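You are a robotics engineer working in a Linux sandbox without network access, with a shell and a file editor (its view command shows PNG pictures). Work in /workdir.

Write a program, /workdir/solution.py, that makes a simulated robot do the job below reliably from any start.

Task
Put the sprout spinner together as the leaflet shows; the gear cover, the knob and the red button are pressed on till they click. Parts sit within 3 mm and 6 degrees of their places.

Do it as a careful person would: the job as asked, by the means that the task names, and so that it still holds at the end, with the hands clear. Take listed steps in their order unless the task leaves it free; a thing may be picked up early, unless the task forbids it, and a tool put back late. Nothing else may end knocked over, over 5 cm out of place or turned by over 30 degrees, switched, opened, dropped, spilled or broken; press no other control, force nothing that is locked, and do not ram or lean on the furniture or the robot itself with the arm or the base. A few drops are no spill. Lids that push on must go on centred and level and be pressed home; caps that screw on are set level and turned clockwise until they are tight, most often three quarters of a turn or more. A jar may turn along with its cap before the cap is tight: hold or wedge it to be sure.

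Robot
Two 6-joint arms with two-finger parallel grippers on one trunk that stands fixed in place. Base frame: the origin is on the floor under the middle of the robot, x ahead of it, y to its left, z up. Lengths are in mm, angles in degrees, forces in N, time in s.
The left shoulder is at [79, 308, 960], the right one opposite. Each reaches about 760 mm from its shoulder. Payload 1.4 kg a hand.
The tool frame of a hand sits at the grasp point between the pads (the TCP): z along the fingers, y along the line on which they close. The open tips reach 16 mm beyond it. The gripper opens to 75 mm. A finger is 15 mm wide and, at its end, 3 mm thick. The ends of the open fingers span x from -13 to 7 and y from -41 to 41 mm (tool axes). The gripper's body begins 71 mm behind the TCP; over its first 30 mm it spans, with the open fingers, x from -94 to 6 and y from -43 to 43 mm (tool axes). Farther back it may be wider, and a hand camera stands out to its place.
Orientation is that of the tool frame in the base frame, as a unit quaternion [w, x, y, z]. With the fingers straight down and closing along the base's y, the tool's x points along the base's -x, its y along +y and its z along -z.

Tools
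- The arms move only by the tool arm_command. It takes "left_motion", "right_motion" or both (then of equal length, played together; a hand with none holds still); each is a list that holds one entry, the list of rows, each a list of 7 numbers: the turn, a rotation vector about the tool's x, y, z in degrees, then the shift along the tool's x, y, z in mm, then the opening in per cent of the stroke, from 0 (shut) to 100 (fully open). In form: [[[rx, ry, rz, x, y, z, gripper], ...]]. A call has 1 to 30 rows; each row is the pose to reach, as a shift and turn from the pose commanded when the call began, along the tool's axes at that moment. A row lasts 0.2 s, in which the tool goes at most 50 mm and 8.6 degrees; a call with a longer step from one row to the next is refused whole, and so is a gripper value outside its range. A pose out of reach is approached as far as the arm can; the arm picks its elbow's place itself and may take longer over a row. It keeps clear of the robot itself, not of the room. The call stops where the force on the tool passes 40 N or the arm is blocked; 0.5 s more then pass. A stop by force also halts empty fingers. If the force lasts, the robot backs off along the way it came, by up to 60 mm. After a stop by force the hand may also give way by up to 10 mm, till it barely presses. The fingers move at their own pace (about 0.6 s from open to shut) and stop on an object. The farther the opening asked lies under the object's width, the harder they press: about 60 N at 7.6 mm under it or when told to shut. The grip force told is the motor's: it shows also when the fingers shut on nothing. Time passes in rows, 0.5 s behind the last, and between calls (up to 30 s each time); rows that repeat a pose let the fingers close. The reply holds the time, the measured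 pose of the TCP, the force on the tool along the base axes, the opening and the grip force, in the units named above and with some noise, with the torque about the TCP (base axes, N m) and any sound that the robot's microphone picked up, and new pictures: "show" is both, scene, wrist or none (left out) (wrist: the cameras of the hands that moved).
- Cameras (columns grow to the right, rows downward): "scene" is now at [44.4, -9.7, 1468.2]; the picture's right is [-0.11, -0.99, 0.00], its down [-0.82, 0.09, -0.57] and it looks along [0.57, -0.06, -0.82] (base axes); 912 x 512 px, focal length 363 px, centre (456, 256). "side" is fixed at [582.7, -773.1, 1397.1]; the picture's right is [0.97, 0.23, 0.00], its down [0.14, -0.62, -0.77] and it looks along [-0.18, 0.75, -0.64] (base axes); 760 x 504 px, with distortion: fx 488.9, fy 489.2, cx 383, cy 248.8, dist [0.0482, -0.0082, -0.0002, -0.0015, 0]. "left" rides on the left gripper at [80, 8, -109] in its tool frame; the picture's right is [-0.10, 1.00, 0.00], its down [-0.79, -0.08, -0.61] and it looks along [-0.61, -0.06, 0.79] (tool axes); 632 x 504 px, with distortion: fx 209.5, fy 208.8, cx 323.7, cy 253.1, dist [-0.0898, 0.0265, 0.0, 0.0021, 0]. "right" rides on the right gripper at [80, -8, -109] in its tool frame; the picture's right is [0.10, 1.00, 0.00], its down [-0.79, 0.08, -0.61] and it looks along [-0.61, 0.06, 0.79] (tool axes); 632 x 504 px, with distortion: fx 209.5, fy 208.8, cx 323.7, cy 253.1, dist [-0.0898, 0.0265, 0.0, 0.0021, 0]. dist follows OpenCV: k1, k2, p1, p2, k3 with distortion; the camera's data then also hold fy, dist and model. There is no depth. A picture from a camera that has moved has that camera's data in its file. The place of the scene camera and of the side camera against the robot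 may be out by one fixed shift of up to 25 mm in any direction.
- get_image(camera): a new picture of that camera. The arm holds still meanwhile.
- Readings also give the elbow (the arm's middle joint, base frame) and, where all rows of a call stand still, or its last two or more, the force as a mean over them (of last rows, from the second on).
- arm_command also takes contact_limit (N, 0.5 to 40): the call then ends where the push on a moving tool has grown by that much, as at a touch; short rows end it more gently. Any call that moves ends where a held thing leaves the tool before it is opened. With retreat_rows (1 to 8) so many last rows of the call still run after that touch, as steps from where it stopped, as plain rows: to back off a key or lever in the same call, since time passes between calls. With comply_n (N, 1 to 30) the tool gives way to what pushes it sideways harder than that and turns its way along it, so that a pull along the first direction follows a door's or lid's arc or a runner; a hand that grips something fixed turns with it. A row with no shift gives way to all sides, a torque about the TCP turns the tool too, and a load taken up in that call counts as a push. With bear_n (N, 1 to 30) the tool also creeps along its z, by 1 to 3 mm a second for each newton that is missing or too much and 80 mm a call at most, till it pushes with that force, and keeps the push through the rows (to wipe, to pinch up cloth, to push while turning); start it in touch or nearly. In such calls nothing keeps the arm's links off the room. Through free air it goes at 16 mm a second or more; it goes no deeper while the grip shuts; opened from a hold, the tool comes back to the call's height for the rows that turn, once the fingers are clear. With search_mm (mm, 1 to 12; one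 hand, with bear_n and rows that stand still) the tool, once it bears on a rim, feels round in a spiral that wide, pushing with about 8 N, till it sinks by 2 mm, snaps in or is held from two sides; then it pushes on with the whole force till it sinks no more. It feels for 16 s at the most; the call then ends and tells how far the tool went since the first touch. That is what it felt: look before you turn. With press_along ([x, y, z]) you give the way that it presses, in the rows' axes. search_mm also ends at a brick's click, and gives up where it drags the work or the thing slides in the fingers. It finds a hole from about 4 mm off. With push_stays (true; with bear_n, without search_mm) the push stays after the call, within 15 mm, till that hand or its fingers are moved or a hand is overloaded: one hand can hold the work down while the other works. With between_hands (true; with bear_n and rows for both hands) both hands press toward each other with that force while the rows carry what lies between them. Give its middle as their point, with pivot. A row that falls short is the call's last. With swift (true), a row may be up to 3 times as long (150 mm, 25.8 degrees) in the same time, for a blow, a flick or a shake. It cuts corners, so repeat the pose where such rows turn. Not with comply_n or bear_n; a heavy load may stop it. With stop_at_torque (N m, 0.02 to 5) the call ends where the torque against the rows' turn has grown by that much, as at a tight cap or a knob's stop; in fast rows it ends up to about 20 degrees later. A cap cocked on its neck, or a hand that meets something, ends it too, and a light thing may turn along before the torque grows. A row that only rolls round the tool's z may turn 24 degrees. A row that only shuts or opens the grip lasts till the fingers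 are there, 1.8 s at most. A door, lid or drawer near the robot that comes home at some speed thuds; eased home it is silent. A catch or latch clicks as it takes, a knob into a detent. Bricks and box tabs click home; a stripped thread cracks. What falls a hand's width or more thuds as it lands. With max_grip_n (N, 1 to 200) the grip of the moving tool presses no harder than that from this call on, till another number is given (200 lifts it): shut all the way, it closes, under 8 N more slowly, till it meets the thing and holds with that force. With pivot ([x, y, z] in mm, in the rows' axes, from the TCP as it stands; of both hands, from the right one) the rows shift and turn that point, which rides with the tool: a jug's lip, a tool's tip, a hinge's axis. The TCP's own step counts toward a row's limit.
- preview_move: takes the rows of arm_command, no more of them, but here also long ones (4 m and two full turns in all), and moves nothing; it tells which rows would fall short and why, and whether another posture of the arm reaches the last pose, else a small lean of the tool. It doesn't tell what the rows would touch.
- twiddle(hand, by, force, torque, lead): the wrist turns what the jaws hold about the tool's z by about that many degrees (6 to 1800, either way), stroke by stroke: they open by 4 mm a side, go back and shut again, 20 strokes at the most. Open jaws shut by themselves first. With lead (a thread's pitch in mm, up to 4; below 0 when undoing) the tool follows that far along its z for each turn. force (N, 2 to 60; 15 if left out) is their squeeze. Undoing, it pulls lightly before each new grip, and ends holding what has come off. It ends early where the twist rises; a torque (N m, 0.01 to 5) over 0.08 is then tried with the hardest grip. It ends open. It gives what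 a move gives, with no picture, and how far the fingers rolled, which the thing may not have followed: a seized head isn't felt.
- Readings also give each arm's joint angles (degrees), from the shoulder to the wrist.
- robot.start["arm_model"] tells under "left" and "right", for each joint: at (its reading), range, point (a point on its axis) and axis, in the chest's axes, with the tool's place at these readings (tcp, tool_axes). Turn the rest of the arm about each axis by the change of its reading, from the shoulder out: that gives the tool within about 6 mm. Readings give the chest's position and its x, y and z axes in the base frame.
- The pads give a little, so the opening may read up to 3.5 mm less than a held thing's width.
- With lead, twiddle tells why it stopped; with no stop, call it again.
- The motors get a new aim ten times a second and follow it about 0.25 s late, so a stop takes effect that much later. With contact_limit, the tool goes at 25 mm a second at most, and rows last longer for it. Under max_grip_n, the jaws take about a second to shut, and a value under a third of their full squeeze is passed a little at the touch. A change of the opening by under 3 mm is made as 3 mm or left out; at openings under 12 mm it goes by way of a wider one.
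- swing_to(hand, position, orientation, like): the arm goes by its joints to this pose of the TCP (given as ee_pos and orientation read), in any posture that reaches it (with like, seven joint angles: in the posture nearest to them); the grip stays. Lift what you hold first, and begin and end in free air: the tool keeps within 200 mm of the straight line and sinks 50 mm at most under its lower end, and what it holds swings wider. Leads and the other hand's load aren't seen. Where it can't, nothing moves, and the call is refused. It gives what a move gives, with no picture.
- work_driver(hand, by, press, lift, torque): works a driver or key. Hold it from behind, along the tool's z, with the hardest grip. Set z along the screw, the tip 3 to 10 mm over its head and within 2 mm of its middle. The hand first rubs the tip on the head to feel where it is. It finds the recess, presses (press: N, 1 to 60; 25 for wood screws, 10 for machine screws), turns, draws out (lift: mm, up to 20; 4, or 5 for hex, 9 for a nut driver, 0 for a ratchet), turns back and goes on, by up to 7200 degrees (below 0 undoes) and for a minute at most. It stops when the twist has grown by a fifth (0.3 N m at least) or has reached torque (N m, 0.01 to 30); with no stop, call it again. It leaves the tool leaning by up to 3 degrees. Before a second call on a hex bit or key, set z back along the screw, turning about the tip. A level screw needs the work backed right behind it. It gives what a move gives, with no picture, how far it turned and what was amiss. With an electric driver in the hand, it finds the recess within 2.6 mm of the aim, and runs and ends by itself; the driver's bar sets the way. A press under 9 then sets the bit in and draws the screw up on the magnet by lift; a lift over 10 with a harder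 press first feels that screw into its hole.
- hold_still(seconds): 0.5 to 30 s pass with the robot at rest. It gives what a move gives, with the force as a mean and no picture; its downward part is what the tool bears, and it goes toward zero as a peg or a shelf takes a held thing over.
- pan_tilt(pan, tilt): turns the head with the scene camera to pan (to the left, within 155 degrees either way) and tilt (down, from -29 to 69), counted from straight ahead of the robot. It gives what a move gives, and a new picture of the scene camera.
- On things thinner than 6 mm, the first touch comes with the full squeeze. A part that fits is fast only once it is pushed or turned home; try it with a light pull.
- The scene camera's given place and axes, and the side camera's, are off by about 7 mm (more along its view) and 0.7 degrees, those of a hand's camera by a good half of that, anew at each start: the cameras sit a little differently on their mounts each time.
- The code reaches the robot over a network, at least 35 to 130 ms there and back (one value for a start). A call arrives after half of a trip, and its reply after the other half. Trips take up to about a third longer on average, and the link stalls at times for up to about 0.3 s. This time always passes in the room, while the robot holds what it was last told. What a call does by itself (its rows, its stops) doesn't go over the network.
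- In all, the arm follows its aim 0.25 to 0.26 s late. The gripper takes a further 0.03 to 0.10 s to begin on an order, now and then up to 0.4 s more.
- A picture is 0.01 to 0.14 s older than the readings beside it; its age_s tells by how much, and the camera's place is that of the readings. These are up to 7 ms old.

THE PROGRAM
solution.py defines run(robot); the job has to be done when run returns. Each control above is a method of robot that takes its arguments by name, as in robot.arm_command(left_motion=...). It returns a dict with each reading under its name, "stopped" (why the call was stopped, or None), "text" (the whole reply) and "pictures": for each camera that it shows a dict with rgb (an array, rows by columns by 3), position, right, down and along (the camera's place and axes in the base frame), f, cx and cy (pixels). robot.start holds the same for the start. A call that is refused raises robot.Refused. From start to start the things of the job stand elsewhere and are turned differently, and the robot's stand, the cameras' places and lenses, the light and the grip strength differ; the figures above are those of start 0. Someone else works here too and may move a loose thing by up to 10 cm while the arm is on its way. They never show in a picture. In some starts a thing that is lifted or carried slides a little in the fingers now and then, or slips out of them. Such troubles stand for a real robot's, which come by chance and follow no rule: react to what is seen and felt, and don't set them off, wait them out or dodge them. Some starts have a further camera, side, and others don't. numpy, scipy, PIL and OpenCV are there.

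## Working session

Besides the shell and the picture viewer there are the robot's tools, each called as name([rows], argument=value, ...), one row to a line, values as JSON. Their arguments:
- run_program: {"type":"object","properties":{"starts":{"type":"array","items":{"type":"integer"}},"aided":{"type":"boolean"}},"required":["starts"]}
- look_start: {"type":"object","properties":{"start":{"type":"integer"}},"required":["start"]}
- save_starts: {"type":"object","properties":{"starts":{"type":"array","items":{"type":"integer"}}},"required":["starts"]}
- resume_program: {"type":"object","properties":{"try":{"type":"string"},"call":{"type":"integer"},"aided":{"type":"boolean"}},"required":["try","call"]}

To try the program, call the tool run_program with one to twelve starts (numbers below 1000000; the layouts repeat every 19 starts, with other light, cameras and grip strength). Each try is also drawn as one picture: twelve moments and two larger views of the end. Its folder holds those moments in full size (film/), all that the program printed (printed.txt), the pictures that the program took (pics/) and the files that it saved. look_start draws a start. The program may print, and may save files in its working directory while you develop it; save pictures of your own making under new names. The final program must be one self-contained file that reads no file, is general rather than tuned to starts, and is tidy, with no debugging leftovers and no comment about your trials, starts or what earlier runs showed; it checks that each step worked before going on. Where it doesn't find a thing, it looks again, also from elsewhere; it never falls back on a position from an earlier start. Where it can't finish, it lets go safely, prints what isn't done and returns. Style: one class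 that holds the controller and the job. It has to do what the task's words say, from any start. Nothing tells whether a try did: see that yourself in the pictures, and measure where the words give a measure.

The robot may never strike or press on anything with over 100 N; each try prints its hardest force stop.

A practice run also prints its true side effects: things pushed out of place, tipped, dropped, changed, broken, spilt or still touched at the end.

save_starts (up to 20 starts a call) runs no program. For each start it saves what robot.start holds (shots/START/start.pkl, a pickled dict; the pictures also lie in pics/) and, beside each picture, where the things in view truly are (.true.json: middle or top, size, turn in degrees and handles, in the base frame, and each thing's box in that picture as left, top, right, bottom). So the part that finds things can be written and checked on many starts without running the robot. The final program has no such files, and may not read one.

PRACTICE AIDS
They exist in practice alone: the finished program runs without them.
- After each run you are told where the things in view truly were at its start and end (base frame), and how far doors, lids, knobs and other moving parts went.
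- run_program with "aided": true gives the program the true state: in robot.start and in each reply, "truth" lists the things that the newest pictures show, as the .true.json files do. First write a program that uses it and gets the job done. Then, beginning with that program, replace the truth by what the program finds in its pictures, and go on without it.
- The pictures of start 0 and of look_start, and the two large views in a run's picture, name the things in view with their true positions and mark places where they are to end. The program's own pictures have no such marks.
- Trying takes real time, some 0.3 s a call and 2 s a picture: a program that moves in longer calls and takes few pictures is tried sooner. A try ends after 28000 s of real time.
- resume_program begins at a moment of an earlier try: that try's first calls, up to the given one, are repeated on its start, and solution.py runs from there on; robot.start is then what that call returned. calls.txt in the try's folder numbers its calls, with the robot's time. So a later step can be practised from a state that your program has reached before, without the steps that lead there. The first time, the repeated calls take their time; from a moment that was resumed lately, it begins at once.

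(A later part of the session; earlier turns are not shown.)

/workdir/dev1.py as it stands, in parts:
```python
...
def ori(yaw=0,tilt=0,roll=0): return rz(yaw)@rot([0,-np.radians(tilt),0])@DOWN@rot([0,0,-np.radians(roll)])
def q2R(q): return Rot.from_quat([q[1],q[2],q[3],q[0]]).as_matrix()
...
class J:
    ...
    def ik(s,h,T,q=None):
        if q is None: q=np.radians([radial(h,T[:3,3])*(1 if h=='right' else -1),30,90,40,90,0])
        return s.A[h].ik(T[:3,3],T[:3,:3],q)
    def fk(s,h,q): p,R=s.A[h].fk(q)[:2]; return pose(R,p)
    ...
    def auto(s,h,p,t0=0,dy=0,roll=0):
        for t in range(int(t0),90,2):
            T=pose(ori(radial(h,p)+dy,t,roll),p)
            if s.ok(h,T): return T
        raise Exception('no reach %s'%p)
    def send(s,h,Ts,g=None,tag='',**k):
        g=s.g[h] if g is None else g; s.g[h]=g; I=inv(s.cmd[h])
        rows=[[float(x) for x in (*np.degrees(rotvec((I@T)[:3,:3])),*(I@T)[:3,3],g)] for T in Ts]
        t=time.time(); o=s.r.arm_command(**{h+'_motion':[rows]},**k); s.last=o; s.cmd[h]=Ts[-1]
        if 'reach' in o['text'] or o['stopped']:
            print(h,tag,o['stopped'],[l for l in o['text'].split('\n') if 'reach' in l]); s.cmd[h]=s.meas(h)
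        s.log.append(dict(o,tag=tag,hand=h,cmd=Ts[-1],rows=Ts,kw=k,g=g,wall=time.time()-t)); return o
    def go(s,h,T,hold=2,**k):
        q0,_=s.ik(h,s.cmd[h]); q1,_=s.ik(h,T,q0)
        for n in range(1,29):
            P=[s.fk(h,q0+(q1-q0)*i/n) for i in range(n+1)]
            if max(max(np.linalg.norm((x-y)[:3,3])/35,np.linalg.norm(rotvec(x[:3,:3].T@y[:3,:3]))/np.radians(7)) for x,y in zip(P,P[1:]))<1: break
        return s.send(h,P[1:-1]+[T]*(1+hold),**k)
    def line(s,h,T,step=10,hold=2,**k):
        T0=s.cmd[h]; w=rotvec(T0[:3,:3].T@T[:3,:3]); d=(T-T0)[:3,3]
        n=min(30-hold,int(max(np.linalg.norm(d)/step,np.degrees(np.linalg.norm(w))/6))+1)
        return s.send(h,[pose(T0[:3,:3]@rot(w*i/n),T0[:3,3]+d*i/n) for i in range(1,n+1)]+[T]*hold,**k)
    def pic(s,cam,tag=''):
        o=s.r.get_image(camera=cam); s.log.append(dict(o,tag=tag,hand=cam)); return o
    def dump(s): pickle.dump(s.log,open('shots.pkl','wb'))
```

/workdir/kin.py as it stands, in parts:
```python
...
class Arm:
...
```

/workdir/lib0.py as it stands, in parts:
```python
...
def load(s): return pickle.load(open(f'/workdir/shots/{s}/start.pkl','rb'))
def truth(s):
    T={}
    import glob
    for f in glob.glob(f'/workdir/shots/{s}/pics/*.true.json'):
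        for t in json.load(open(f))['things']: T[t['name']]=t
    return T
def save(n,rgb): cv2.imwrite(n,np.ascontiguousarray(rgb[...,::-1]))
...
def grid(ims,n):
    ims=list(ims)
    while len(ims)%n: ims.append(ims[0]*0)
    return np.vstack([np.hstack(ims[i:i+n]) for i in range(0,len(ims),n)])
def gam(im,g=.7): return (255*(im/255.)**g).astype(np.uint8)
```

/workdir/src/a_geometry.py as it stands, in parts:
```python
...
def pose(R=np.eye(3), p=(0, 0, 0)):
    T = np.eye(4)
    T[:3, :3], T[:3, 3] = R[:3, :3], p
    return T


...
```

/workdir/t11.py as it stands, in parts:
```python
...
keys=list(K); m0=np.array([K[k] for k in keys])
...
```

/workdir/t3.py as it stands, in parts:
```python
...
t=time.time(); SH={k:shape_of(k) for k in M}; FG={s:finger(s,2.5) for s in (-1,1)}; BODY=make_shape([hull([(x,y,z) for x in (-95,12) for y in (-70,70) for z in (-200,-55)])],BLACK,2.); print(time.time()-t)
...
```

```bash
cd /workdir; export OMP_NUM_THREADS=1
python3 - <<'E'
from lib0 import *
S=pickle.load(open('runs/006_start2/shots.pkl','rb'))
for o in S:
    if 'reach' in o['text']: print([l for l in o['text'].split('\n') if 'reach' in l or 'command' in l],len(o['rows']),list(o.keys()))
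E
cat > solution.py <<'E'
import sys; sys.path.insert(0,'/workdir')
from dev1 import *
def run(robot):
    j=J(robot); rs=np.random.RandomState(1); h='right'
    b={t['name']:t for t in robot.start['truth']}['spinner board']['centre']
    j.go('left',pose(ori(10,62),[400,370,1120]),show='wrist',tag='self')
    T0=j.auto(h,[470,-30,900],20); j.go(h,T0); q0,_=j.ik(h,T0); d=np.zeros(6)
    for s in [.12]*10+[-.12]*20+[.12]*10:
        d+=s; j.send(h,[j.fk(h,q0+np.radians(d))]*2,tag='step'); j.log[-1]['qc']=q0+np.radians(d)
    for i in range(24):
        d0=d; d=rs.randn(6)*1.0; j.send(h,[j.fk(h,q0+np.radians(d0+(d-d0)*f)) for f in (.3,.6,.85,1,1)],tag='rand'); j.log[-1]['qc']=q0+np.radians(d)
    p=np.array([b[0]-100,b[1]-200,800]); T1=j.auto(h,p,20); j.go(h,pose(T1[:3,:3],p+[0,0,60]),g=0); j.line(h,T1,show='wrist')
    for z in list(range(790,735,-4))+list(range(742,790,6)):
        j.line(h,pose(T1[:3,:3],[p[0],p[1],z]),step=3,hold=3,tag='touch')
    j.line(h,pose(T1[:3,:3],p))
    for n in (3,8,20):
        o=j.send(h,[j.cmd[h]]*15,tag='bear',bear_n=n,press_along=list(j.cmd[h][:3,:3].T@[0,0,-1.])); print(o['text'])
    o=j.send(h,[j.cmd[h]]*4,tag='after')
    o=j.line(h,pose(T1[:3,:3],p+[0,0,30]),tag='after')
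    o=j.line(h,pose(T1[:3,:3],p+[0,0,-35]),tag='limit',contact_limit=4); print(o['text'])
    o=j.line(h,pose(j.cmd[h][:3,:3],j.cmd[h][:3,3]+[0,0,100]),tag='after')
    j.go(h,pose(ori(0,20),[450,-100,960]))
    j.go('left',pose(ori(-60,62),[440,60,1080]),show='wrist',tag='other')
    for R in (ori(60,20),ori(-40,20)):
        j.go(h,pose(R,[450,-100,960])); j.pic('left','other')
    j.dump()
E
```

```text
['right hand out of reach, approached as far as the arm can: row 24 (row 24: joint 4 at its end (1 is at the shoulder); short by 11.0 mm and 6.0 degrees)'] 26 ['stopped', 'text', 't', 'left_ee_pos', 'left_orientation', 'left_wrist_force', 'left_torque', 'left_gripper_width', 'left_gripper_force', 'left_joint angles', 'left_elbow', 'right_ee_pos', 'right_orientation', 'right_wrist_force', 'right_torque', 'right_gripper_width', 'right_gripper_force', 'right_joint angles', 'right_elbow', 'right hand out of reach, approached as far as the arm can', "right joints allow a turn about the tool's z of", 'chest position', 'chest axes', 'head pan, tilt', 'truth', 'pictures', 'tag', 'hand', 'cmd', 'rows', 'kw', 'g', 'wall']
```

run_program(starts=[2,7], aided=true)

```text
start 2: the program ran to its end; ended at 163 s after 104 calls; force stops 0; side effects: none; picture: runs/007_start2/film.png
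truly, at the start (base frame, mm): spinner bowl middle [524.0, -30.0, 799.0], turned -90.0 degrees; spinner basket middle [544.0, 160.0, 783.0], turned -90.0 degrees; drive plate middle [525.0, 348.0, 765.0], turned -128.0 degrees; spinner lid middle [529.0, -265.0, 763.0], turned -90.0 degrees; small gear middle [358.0, 123.0, 766.0], turned -57.0 degrees; large gear middle [403.0, -244.0, 771.0], turned -14.0 degrees; spinner crank middle [354.0, -347.0, 767.0], turned 171.0 degrees; gear cover middle [388.0, -27.0, 763.0], turned 9.0 degrees; crank knob middle [480.0, -407.0, 769.0], turned 13.0 degrees; brake button middle [390.0, 300.0, 763.0], turned -23.0 degrees; spinner board middle [474.0, -30.0, 755.0], turned -90.0 degrees
truly, at the end (base frame, mm): spinner bowl middle [524.0, -30.0, 799.0], turned -90.0 degrees; spinner basket middle [544.0, 160.0, 783.0], turned -90.0 degrees; drive plate middle [525.0, 348.0, 765.0], turned -128.0 degrees; spinner lid middle [529.0, -265.0, 763.0], turned -90.0 degrees; small gear middle [358.0, 123.0, 766.0], turned -57.0 degrees; large gear middle [403.0, -245.0, 771.0], turned -14.0 degrees; spinner crank middle [354.0, -347.0, 767.0], turned 171.0 degrees; gear cover middle [388.0, -27.0, 763.0], turned 9.0 degrees; crank knob middle [480.0, -407.0, 769.0], turned 13.0 degrees; brake button middle [390.0, 300.0, 763.0], turned -23.0 degrees; spinner board middle [474.0, -30.0, 755.0], turned -90.0 degrees; spinner leaflet middle [744.0, -51.0, 873.0], turned -91.0 degrees
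truly, parts that move: door lever turns from 0 (shut) to 40 (open) degrees: -0 at the start, -0 to -0 on the way, -0 at the end
: [-3.8, -0.6, 10.4]
right_mean force: [-2.66, -0.78, 10.1]
right_torque: [-0.02, 0.03, 0.03]
right_gripper_width: 0.0
right_gripper_force: 36.4
right_joint angles: [12.6, 22.4, 0.0, 131.8, 5.3, 90.1, -0.1]
right_elbow: [178.2, -274.1, 1203.9]
right joints allow a turn about the tool's z of: [120.0, -120.0]
chest position: [-0.3, -0.0, 960.0]
chest axes: [[1.0, 0.0, 0.0002], [0.0, 1.0, -0.0001], [-0.0002, 0.0001, 1.0]]
head pan, tilt: [1.0, 57.4]
t: 141.9
left_ee_pos: [398.6, 370.1, 1119.7]
left_orientation: [0.511, -0.077, 0.855, 0.043]
left_wrist_force: [0.4, -0.3, -0.5]
left_mean force: [0.06, -0.04, 0.05]
left_torque: [-0.04, 0.0, 0.07]
left_gripper_width: 74.9
left_gripper_force: 0.1
left_joint angles: [-12.7, -23.9, 0.0, 111.3, 30.9, 87.6, -1.0]
left_elbow: [-25.0, 281.2, 1200.9]
right_ee_pos: [376.8, -229.8, 769.0]
right_orientation: [0.177, -0.109, 0.978, 0.018]
right_wrist_force: [-7.1, -2.2, 20.8]
right_mean force: [-6.66, -1.54, 20.88]
right_torque: [-0.03, 0.05, -0.01]
right_gripper_width: 0.0
right_gripper_force: 35.3
right_joint angles: [12.6, 22.4, 0.0, 131.8, 5.2, 90.1, -0.1]
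right_elbow: [178.2, -274.1, 1203.9]
right joints allow a turn about the tool's z of: [120.0, -120.0]
chest position: [-0.5, -0.0, 960.0]
chest axes: [[1.0, 0.0, 0.0004], [0.0, 1.0, -0.0001], [-0.0004, 0.0001, 1.0]]
head pan, tilt: [1.0, 57.4]
right limit stopped in row 3 (right hand): the force on the tool changed by as much as was asked; the commanded pose now lies on the row's line, as far along as the tool got []
t: 146.7
left_ee_pos: [398.6, 370.2, 1119.7]
left_orientation: [0.511, -0.077, 0.855, 0.043]
left_wrist_force: [-0.1, 0.6, 0.2]
left_torque: [0.04, -0.01, -0.02]
left_gripper_width: 74.9
left_gripper_force: 0.0
left_joint angles: [-12.7, -23.9, 0.0, 111.3, 30.9, 87.6, -1.0]
left_elbow: [-25.0, 281.2, 1200.9]
right_ee_pos: [374.9, -229.8, 769.7]
right_orientation: [0.173, -0.109, 0.979, 0.018]
right_wrist_force: [-0.6, -0.9, 0.5]
right_torque: [0.02, 0.0, 0.04]
right_gripper_width: 0.0
right_gripper_force: 35.8
right_joint angles: [12.6, 22.2, 0.0, 131.8, 5.9, 90.1, -0.1]
right_elbow: [176.8, -274.0, 1203.9]
right joints allow a turn about the tool's z of: [120.0, -120.0]
chest position: [-0.1, -0.1, 960.0]
chest axes: [[1.0, 0.0, 0.0], [0.0, 1.0, 0.0], [0.0, 0.0, 1.0]]
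head pan, tilt: [1.0, 57.4]
stopped in row 3 (right hand): the force on the tool changed by as much as was asked; the commanded pose now lies on the row's line, as far along as the tool got

start 7: the program crashed; ended at 0 s after 0 calls; force stops 0; side effects: none; picture: runs/007_start7/film.png
truly, at the start (base frame, mm): spinner bowl middle [574.0, 20.0, 799.0], turned -90.0 degrees; spinner basket middle [570.0, 208.0, 783.0], turned -6.0 degrees; drive plate middle [478.0, 383.0, 765.0], turned 23.0 degrees; spinner lid middle [579.0, -215.0, 763.0], turned -90.0 degrees; small gear middle [376.0, -219.0, 766.0], turned 60.0 degrees; large gear middle [439.0, -180.0, 771.0], turned -90.0 degrees; spinner crank middle [464.0, -256.0, 767.0], turned 60.0 degrees; gear cover middle [414.0, 8.0, 763.0], turned 12.0 degrees; crank knob middle [479.0, -319.0, 769.0], turned 94.0 degrees; brake button middle [604.0, 385.0, 763.0], turned 179.0 degrees; door lever middle [239.0, 672.0, 1021.0], turned to -0.0 degrees (shut 0.0, open 40.0); door middle [-50.0, 672.0, 999.0], turned to 0.0 degrees (shut 0.0, open 100.0); checked napkin middle [570.0, -492.0, 761.0], its own corners [[577.0, -447.0, 741.0], [467.0, -470.0, 742.0], [595.0, -500.0, 780.0], [659.0, -546.0, 741.0]], 27% lying open
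truly, at the end (base frame, mm): spinner bowl middle [574.0, 20.0, 799.0], turned -90.0 degrees; spinner basket middle [570.0, 208.0, 783.0], turned -6.0 degrees; drive plate middle [478.0, 383.0, 765.0], turned 23.0 degrees; spinner lid middle [579.0, -215.0, 763.0], turned -90.0 degrees; small gear middle [376.0, -219.0, 766.0], turned 60.0 degrees; large gear middle [439.0, -180.0, 771.0], turned -90.0 degrees; spinner crank middle [464.0, -256.0, 767.0], turned 60.0 degrees; gear cover middle [414.0, 8.0, 763.0], turned 12.0 degrees; crank knob middle [479.0, -319.0, 769.0], turned 94.0 degrees; brake button middle [604.0, 385.0, 763.0], turned 179.0 degrees; door lever middle [239.0, 672.0, 1021.0], turned to -0.0 degrees (shut 0.0, open 40.0); door middle [-50.0, 672.0, 999.0], turned to 0.0 degrees (shut 0.0, open 100.0); checked napkin middle [570.0, -492.0, 761.0], its own corners [[577.0, -447.0, 741.0], [467.0, -470.0, 742.0], [595.0, -500.0, 780.0], [659.0, -546.0, 741.0]], 27% lying open
truly, parts that move: door lever turns from 0 (shut) to 40 (open) degrees: -0 at the start, -0 to -0 on the way, -0 at the end; door turns from 0 (shut) to 100 (open) degrees: 0 at the start, 0 to 0 on the way, 0 at the end
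Traceback (most recent call last):
  File "solution.py", line 5, in run
    b={t['name']:t for t in robot.start['truth']}['spinner board']['centre']
      ~~~~~~~~~~~~~~~~~~~~~~~~~~~~~~~~~~~~~~~~~~~^^^^^^^^^^^^^^^^^
KeyError: 'spinner board'
```

```bash
cd /workdir; export OMP_NUM_THREADS=1; cat > t9.py <<'E'
from t8 import *
from dev1 import q2R
S=pickle.load(open('runs/007_start2/shots.pkl','rb')); h='right'; prev=None
ar=Arm(load(2)['arm_model'][h])
for o in S:
    if o['hand']!=h or 'cmd' not in o: continue
    q=np.radians(o[h+'_joint angles'])[[0,1,3,4,5,6]]; q=ar.ik(np.array(o[h+'_ee_pos']),q2R(o[h+'_orientation']),q)[0]; qc=o.get('qc',ar.ik(o['cmd'][:3,3],o['cmd'][:3,:3],q)[0])
    if prev is not None:
        if o['tag'] in('step','rand'): print(o['tag'],'move',np.degrees(q-prev).round(2),'err',np.degrees(qc-q),(o['cmd'][:3,3]-o[h+'_ee_pos']).round(1))
        else: print(o['tag'],o['cmd'][2,3].round(1),o[h+'_ee_pos'],o.get(h+'_mean force'),np.degrees(qc-q),round(o['t'],1))
    prev=q
save('v/a.png',grid([gam(o['pictures']['left']['rgb'][::-1,::-1],.5) for o in S if o['tag'] in('other','self')],2))
E
python3 t9.py
```

```text
step move [ 0.14  0.19 -0.28  0.26  0.19 -0.15] err [ 0.01  0.42 -0.44  0.35  0.06 -0.3 ] [ 0.2 -0.2 -1.5]
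step move [ 0.07  0.3  -0.24  0.3  -0.01 -0.15] err [ 0.07  0.24 -0.08  0.17  0.18 -0.03] [-0.5 -0.3 -1.7]
step move [ 0.05  0.08 -0.06  0.35  0.03  0.08] err [ 0.14  0.28  0.1  -0.07  0.27  0.02] [-0.6  0.1 -2.7]
step move [ 0.17  0.03  0.56 -0.37  0.33  0.01] err [ 0.08  0.37 -0.34  0.42  0.06  0.13] [-0.9  0.2 -1.6]
step move [ 0.02  0.17 -0.18  0.34 -0.11 -0.07] err [ 0.19  0.32 -0.04  0.2   0.29  0.32] [-1.4  0.2 -2.5]
step move [ 0.03  0.08  0.03  0.1  -0.06  0.04] err [0.28 0.35 0.05 0.22 0.47 0.41] [-2.   0.2 -3.2]
step move [0.42 0.17 0.37 0.12 0.69 0.6 ] err [-0.02  0.3  -0.2   0.22 -0.1  -0.07] [-0.4 -0.2 -1.6]
step move [ 0.05  0.17 -0.13  0.4  -0.14 -0.04] err [ 0.05  0.25  0.05 -0.06  0.16  0.09] [-0.3 -0.1 -2.3]
step move [ 0.05 -0.03  0.34 -0.16  0.09  0.04] err [ 0.12  0.41 -0.16  0.22  0.19  0.17] [-0.9  0.1 -2.6]
step move [ 0.01  0.29 -0.07  0.25 -0.04 -0.09] err [0.23 0.24 0.03 0.09 0.35 0.38] [-1.3  0.5 -2.1]
step move [-0.02  0.21 -0.55  0.47 -0.04  0.02] err [ 0.14 -0.09  0.46 -0.5   0.27  0.24] [-0.2  0.5 -1.3]
step move [ 0.03 -0.15  0.5  -0.69  0.11 -0.02] err [-0.02 -0.06 -0.15  0.07  0.04  0.14] [0.5 0.2 1.2]
step move [-0.1  -0.05  0.04 -0.35 -0.02  0.01] err [-0.03 -0.13 -0.31  0.3  -0.06  0.02] [0.3 0.1 2.4]
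step move [-0.1   0.1  -0.56  0.46 -0.03 -0.1 ] err [-0.05 -0.35  0.13 -0.28 -0.15 -0.01] [0.9 0.6 2.4]
step move [-0.02 -0.12  0.14 -0.38  0.    0.08] err [-0.15 -0.35 -0.13 -0.02 -0.27 -0.21] [1.3 0.1 3.5]
step move [-0.07 -0.16 -0.26 -0.21 -0.13 -0.45] err [-0.2  -0.31  0.01  0.07 -0.26  0.12] [ 0.5 -0.6  2.4]
step move [-0.1  -0.11  0.03 -0.13  0.07  0.14] err [-0.21 -0.32 -0.14  0.08 -0.45 -0.14] [ 0.9 -0.1  3.3]
step move [-0.3  -0.11 -0.15 -0.26 -0.52 -0.14] err [-0.03 -0.33 -0.11  0.22 -0.05 -0.12] [ 0.1 -0.2  3.1]
step move [-0.08 -0.02 -0.27  0.28 -0.01  0.03] err [-0.07 -0.44  0.03 -0.18 -0.16 -0.27] [1.1 0.3 3.5]
step move [-0.07 -0.12 -0.05 -0.17  0.03 -0.33] err [-0.12 -0.44 -0.04 -0.13 -0.32 -0.06] [1.1 0.5 3.9]
step move [-0.13 -0.14 -0.4  -0.19 -0.03  0.1 ] err [-0.11 -0.42  0.24 -0.06 -0.41 -0.28] [-0.3 -0.2  2.3]
step move [-0.12 -0.19  0.29 -0.24 -0.16 -0.34] err [-0.12 -0.35 -0.16  0.06 -0.37 -0.05] [0.7 0.5 3.7]
step move [-0.27 -0.26 -0.11 -0.14 -0.53 -0.1 ] err [ 0.03 -0.21 -0.18  0.08  0.04 -0.07] [0.5 0.4 2.6]
step move [-0.    0.15 -0.58  0.46  0.13  0.09] err [-0.08 -0.48  0.29 -0.49 -0.21 -0.28] [1.3 0.4 2.9]
step move [-0.19 -0.2   0.1  -0.52 -0.17 -0.41] err [-0.01 -0.41  0.06 -0.1  -0.16  0.01] [0.2 0.6 3.1]
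step move [-0.02  0.03 -0.01 -0.02 -0.01 -0.02] err [-0.11 -0.56 -0.04 -0.2  -0.27 -0.08] [1.4 0.6 5.1]
step move [-0.08 -0.44  0.01 -0.56 -0.07  0.12] err [-0.15 -0.24 -0.18  0.25 -0.32 -0.33] [ 0.3 -0.5  2.7]
step move [-0.21 -0.05 -0.38  0.15 -0.28 -0.4 ] err [-0.06 -0.31  0.09 -0.02 -0.15 -0.04] [ 0.  -0.1  2.2]
step move [ 0.   -0.1  -0.08 -0.04  0.08  0.1 ] err [-0.18 -0.33  0.05 -0.1  -0.36 -0.26] [ 0.8 -0.4  2.6]
step move [-0.2   0.06 -0.29  0.31 -0.26 -0.4 ] err [-0.11 -0.51  0.22 -0.53 -0.21  0.02] [1.6 0.6 3.6]
step move [ 0.03 -0.35  0.85 -0.82  0.1   0.01] err [-0.01 -0.04 -0.51  0.41 -0.19  0.13] [0.1 0.7 2.6]
step move [ 0.11  0.04 -0.06  0.37  0.04 -0.01] err [-0.    0.04 -0.33  0.16 -0.11  0.26] [0.3 0.8 1.3]
step move [ 0.04  0.01  0.18 -0.08 -0.04 -0.07] err [ 0.08  0.15 -0.39  0.36  0.04  0.45] [-0.4  0.8  0.5]
step move [-0.12  0.06 -0.35  0.67  0.07  0.38] err [ 0.31  0.21  0.09 -0.19  0.09  0.19] [-1.2  2.3 -2. ]
step move [0.28 0.1  0.34 0.06 0.16 0.02] err [ 0.15  0.22 -0.13 -0.13  0.06  0.28] [ 0.   1.7 -1.1]
step move [ 0.08 -0.05  0.39 -0.46  0.06  0.07] err [ 0.2   0.39 -0.41  0.44  0.12  0.34] [-1.2  1.1 -1.5]
step move [ 0.17  0.16 -0.2   0.62 -0.    0.06] err [ 0.14  0.35 -0.09 -0.05  0.24  0.4 ] [-0.2  0.8 -2.4]
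step move [0.1  0.19 0.05 0.13 0.1  0.37] err [ 0.16  0.27 -0.02 -0.07  0.26  0.14] [-0.3  0.7 -2.1]
step move [0.22 0.07 0.27 0.01 0.09 0.21] err [ 0.06  0.32 -0.17  0.04  0.28  0.06] [ 0.4 -0.1 -1.8]
step move [ 0.04 -0.07  0.55 -0.32  0.09  0.05] err [ 0.14  0.52 -0.61  0.48  0.31  0.13] [-0.1  0.4 -1.5]
rand move [ 1.57  0.04 -0.88 -0.56  0.94 -1.99] err [ 0.19 -0.14 -0.25 -0.03  0.23 -0.18] [0.6 1.5 2.5]
rand move [ 0.21 -0.13  0.9   0.51  0.65  0.07] err [ 0.1  -0.15 -0.3   0.28  0.18 -0.01] [0.1 0.4 2.6]
rand move [-1.89  0.07  0.12 -0.49 -1.21  0.76] err [-0.08  0.15  0.39 -0.08 -0.24  0.42] [-1.5 -0.6 -3.2]
rand move [ 0.25  0.81 -1.61  1.81  0.82  1.25] err [ 0.03  0.31 -0.23  0.35  0.01  0.55] [-1.   0.1 -1.7]
rand move [ 0.66 -0.27  0.38 -1.32 -1.02  0.41] err [ 0.23 -0.68  0.37 -0.41 -0.14  0.17] [-0.8  2.5  4. ]
rand move [-1.24 -0.1  -0.31 -0.44 -0.32 -0.51] err [-0.12 -0.29  0.12  0.13 -0.23  0.13] [-0.5 -0.7  1.7]
rand move [-0.55  0.28  2.44  1.37  0.07 -0.71] err [-0.    0.06  0.03  0.34  0.19 -0.03] [-1.1 -1.4 -0.8]
rand move [ 0.32  1.29 -1.64 -0.87  0.49  2.71] err [ 0.05  0.23  0.05 -0.17  0.09  0.24] [-0.1  0.4 -2. ]
rand move [ 0.82 -0.37  0.41 -0.04 -1.06 -2.13] err [ 0.1  -0.48 -0.11  0.16 -0.18 -0.08] [-0.4  1.3  4.4]
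rand move [-0.09 -0.24  0.31  1.45  1.15  1.  ] err [-0.15 -0.27  0.13 -0.    0.1   0.15] [ 0.6 -1.3  1.5]
rand move [-0.43  0.14 -0.25 -1.04  0.08 -0.51] err [-0.27  0.26  0.05 -0.19  0.23 -0.3 ] [ 1.9 -2.5 -2.3]
rand move [ 1.49  0.07  2.06 -1.46 -1.29 -0.7 ] err [ 0.14  0.46 -0.34  0.18 -0.42 -0.03] [-1.2  2.  -2.2]
rand move [-0.7  -0.03 -1.71 -0.55  0.54  1.18] err [-0.14 -0.16 -0.49  0.1   0.18  0.12] [ 2.6 -0.2  3.7]
rand move [-0.11 -0.13 -0.72  1.45  0.35 -0.29] err [ 0.04 -0.14 -0.31  0.46  0.32 -0.01] [-0.  -0.7  2.4]
rand move [-0.01 -0.35 -0.5   0.9   0.17  0.36] err [ 0.02 -0.43 -0.26  0.14  0.08  0.35] [0.7 0.7 4.8]
rand move [ 0.7  -0.3   0.07 -0.67  0.29 -0.63] err [ 0.32 -0.07 -0.03 -0.21  0.1  -0.08] [-0.5  2.6  0.9]
rand move [-1.14  0.    0.22  0.38 -0.51  0.68] err [-0.08 -0.21 -0.5   0.75 -0.26  0.39] [-0.8 -0.1  3.7]
rand move [ 0.48  0.03 -0.49  0.06  0.89 -1.63] err [ 0.18  0.31 -0.48  0.16  0.03 -0.16] [ 0.2  1.7 -0.2]
rand move [-0.43 -0.08 -0.42 -0.06  0.09 -0.  ] err [-0.06 -0.17 -0.34  0.37  0.05 -0.06] [ 0.5 -0.6  2.9]
rand move [ 0.34 -1.46  1.47 -1.74  0.1   0.69] err [ 0.21 -0.05 -0.48  0.18  0.23  0.52] [0.3 2.1 2.8]
rand move [-0.14  0.19  1.06  3.5  -2.62  1.05] err [-0.02  0.29 -0.23  0.27 -0.13  0.29] [-0.6  0.2 -1.3]
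rand move [ 1.4   0.97 -2.26 -1.02  1.19 -1.45] err [ 0.23  0.44 -0.44  0.18  0.36 -0.1 ] [ 0.1  1.1 -1.5]
rand move [-2.38  0.16  1.52 -1.3   0.8  -0.68] err [-0.24  0.49  0.03 -0.01  0.26  0.04] [ 1.  -2.7 -4.1]
rand move [ 1.74  0.01 -1.    0.62  0.47  1.65] err [ 0.05 -0.03  0.05 -0.11  0.13  0.29] [0.1 0.4 0.1]
 860.0 [373.8, -228.2, 858.6] [2.39, 0.67, 0.3] [-0.35 -0.17 -0.17  0.38 -0.08 -0.08] 89.5
 800.0 [375.8, -230.2, 801.7] [0.02, 0.29, 1.35] [ 0.02  0.21  0.14  0.03 -0.12  0.19] 91.9
touch 790.0 [376.1, -229.8, 792.0] [-0.54, -0.22, 0.95] [-0.05  0.21  0.24 -0.07 -0.14  0.13] 94.0
touch 786.0 [376.1, -230.0, 788.8] [-0.08, 0.34, 1.14] [-0.02  0.43  0.15 -0.09 -0.15  0.16] 95.6
touch 782.0 [376.2, -230.2, 783.6] [-0.23, 0.34, 1.07] [ 0.03  0.22  0.08  0.2  -0.15  0.09] 97.2
touch 778.0 [376.8, -230.0, 779.6] [0.27, 0.11, 1.13] [ 0.01  0.12  0.24  0.14 -0.14  0.19] 98.8
touch 774.0 [376.2, -230.2, 775.0] [-0.15, 0.63, 0.96] [ 0.03  0.05  0.16  0.17 -0.12  0.2 ] 100.5
touch 770.0 [375.9, -229.9, 771.4] [-0.25, 0.2, 1.25] [-0.04  0.17  0.12  0.09 -0.14  0.14] 102.1
touch 766.0 [376.4, -229.9, 769.6] [-1.02, -0.08, 4.51] [-0.02  0.57  0.23 -0.3  -0.15  0.16] 103.7
touch 762.0 [376.3, -229.7, 769.5] [-1.92, -0.59, 8.6] [-0.06  1.34  0.38 -1.22 -0.16  0.12] 105.4
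touch 758.0 [376.4, -229.7, 769.3] [-3.47, -1.18, 12.34] [-0.06  2.07  0.56 -2.13 -0.16  0.12] 107.0
touch 754.0 [376.4, -229.7, 769.1] [-5.01, -1.12, 16.79] [-0.06  2.83  0.69 -3.02 -0.16  0.12] 108.6
touch 750.0 [376.7, -229.7, 769.2] [-6.64, -1.74, 19.99] [-0.05  3.6   0.9  -4.01 -0.16  0.13] 110.3
touch 746.0 [376.7, -229.8, 769.0] [-8.73, -2.05, 25.81] [-0.03  4.39  1.   -4.89 -0.15  0.15] 111.9
touch 742.0 [376.6, -229.8, 768.4] [-9.59, -2.31, 29.83] [-0.03  5.11  1.04 -5.66 -0.15  0.15] 113.5
touch 738.0 [375.1, -230.1, 765.9] [-10.62, -2.5, 32.23] [-0.01  5.47  1.14 -6.58 -0.1   0.15] 115.2
touch 742.0 [376.8, -230.1, 768.3] [-10.79, -2.31, 29.43] [ 0.03  5.07  1.07 -5.65 -0.13  0.21] 116.8
touch 748.0 [376.7, -229.5, 768.9] [-8.4, -2.05, 23.56] [-0.08  3.95  0.96 -4.41 -0.17  0.1 ] 118.6
touch 754.0 [376.8, -230.1, 769.2] [-5.87, -1.0, 16.0] [ 0.03  2.8   0.77 -3.07 -0.13  0.21] 120.5
touch 760.0 [376.7, -229.9, 769.5] [-2.99, -0.23, 10.44] [-0.01  1.67  0.55 -1.73 -0.14  0.17] 122.3
touch 766.0 [376.6, -229.8, 769.7] [-0.91, -0.06, 4.4] [-0.03  0.55  0.29 -0.34 -0.15  0.15] 124.1
touch 772.0 [375.9, -230.4, 770.0] [0.58, 0.37, -1.1] [ 0.06 -0.46 -0.07  0.92 -0.13  0.12] 126.0
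touch 778.0 [373.3, -230.5, 775.4] [0.14, -0.1, -1.44] [-0.06 -0.47 -0.11  0.37 -0.2   0.11] 127.8
touch 784.0 [372.4, -230.7, 780.7] [0.53, 0.09, -1.6] [-0.06 -0.43 -0.4   0.62 -0.2   0.11] 129.6
 800.0 [373.1, -230.9, 796.4] [0.21, 0.35, -1.62] [-0.   -0.48 -0.43  0.81 -0.19  0.17] 131.0
bear 800.0 [376.7, -229.8, 769.6] [-0.36, 0.02, 3.64] [-0.03 -5.55 -1.79  7.84 -0.15  0.15] 134.7
bear 800.0 [376.7, -229.6, 769.3] [-2.66, -0.78, 10.1] [-0.06 -5.62 -1.8   7.91 -0.16  0.12] 138.3
bear 800.0 [376.8, -229.8, 769.0] [-6.66, -1.54, 20.88] [-0.02 -5.68 -1.8   7.98 -0.15  0.15] 141.9
after 800.0 [376.8, -229.8, 769.0] [-6.98, -1.66, 21.78] [-0.02 -5.68 -1.8   7.98 -0.15  0.15] 143.4
after 830.0 [371.6, -230.3, 776.2] [-0.13, -0.48, -1.71] [-0.1  -8.49 -4.58 12.75 -0.07  0.17] 145.2
limit 765.0 [374.9, -229.8, 769.7] None [-0.07  0.76  0.43 -1.16 -0.12  0.09] 146.7
after 869.7 [373.3, -230.9, 865.9] [0.03, -0.11, -1.54] [ 0.15 -0.21 -0.69  0.67  0.07  0.14] 149.9
 960.0 [449.7, -99.8, 960.3] [-0.88, -0.66, -0.01] [ 0.06  0.08 -0.06  0.01  0.24 -0.09] 152.2
 960.0 [449.8, -100.0, 959.8] [-3.24, -1.35, -1.22] [-0.08  0.27 -0.48  0.45 -0.27 -0.37] 158.3
 960.0 [450.2, -100.7, 960.9] [0.15, -0.67, 0.01] [ 0.24  0.29 -0.26  0.26  0.4   0.37] 162.5
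```

View /workdir/v/a.png

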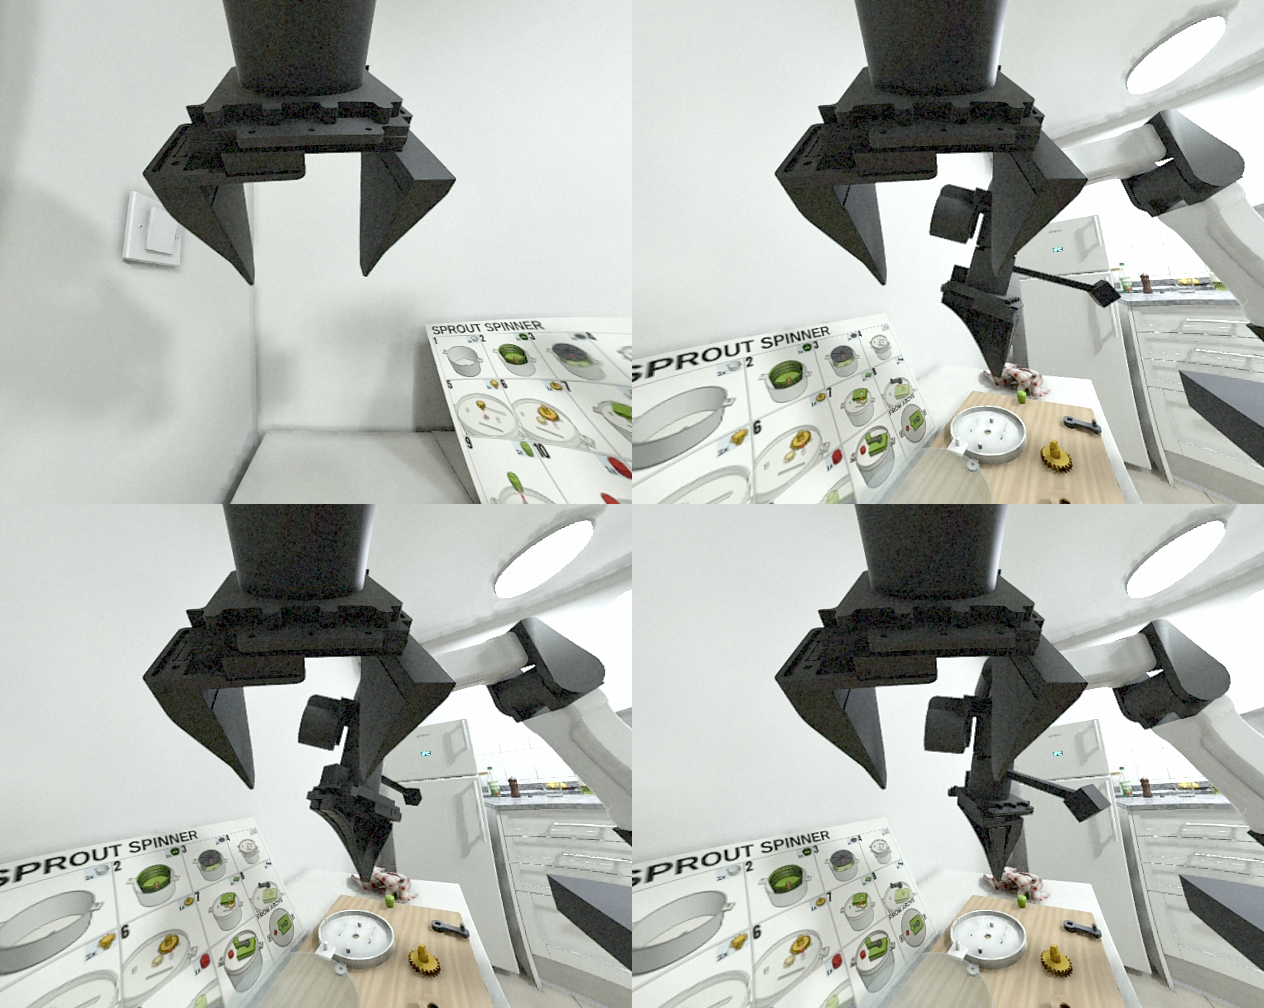

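```bash
cd /workdir; export OMP_NUM_THREADS=1
python3 - <<'E'
from t3 import *
ims=[]
col=dict(lid=(255,255,255),bowl=(150,200,255),basket=(0,160,0),plate=(60,60,60),small=(255,255,0),large=(255,180,0),cover=(120,255,0),crank=(0,0,0),knob=(0,255,120),button=(255,0,0))
for s in range(19):
    T=truth(s); im=np.full((270,460,3),190,np.uint8); f=lambda p:(int((560-p[1])*.4),int((860-p[0])*.4))
    if 'spinner board' in T:
        b=T['spinner board']['centre']; cv2.rectangle(im,f([b[0]+150,b[1]+400]),f([b[0]-150,b[1]-400]),(180,140,90),-1); cv2.circle(im,f([b[0]-85,b[1]-130]),5,(100,60,20),-1)
    for y in (300,-300): cv2.circle(im,f([60,y]),int(520*.4),(255,0,255),1)
    for k,c in col.items():
        t=T.get(M[k][3])
        if not t: continue
        if k in('cover','crank'): cv2.fillPoly(im,[np.array([f(np.array(t['centre'])+rz(t['yaw'])@[a*t['size'][0]/2,b*t['size'][1]/2,0]) for a,b in((1,1),(1,-1),(-1,-1),(-1,1))])],c)
        else: cv2.circle(im,f(t['centre']),int(t['size'][1]*.2),c,-1)
        if k in('lid','bowl'):
            for sg in(1,-1): cv2.circle(im,f(np.array(t['centre'])+rz(t['yaw'])@[86*sg,0,0]),4,c,-1)
    for n in T:
        if 'napkin' in n: cv2.circle(im,f(T[n]['centre']),25,(255,120,120),1)
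        if 'leaflet' in n: cv2.circle(im,f(T[n]['centre']),4,(0,0,255),-1)
    cv2.putText(im,str(s),(3,20),0,.7,(0,0,0),2); im[-2:]=0; im[:,-2:]=0; ims.append(im)
save('v/a.png',grid(ims,4))
print([t for n,t in truth(2).items() if 'leaflet' in n or 'napkin' in n],set(n for s in range(19) for n in truth(s)))
E
```

```text
0.3454020023345947
[] {'door', 'small gear', 'checked napkin', 'spinner bowl', 'spinner lid', 'spinner board', 'drive plate', 'door lever', 'crank knob', 'spinner crank', 'gear cover', 'spinner basket', 'large gear', 'brake button'}
```

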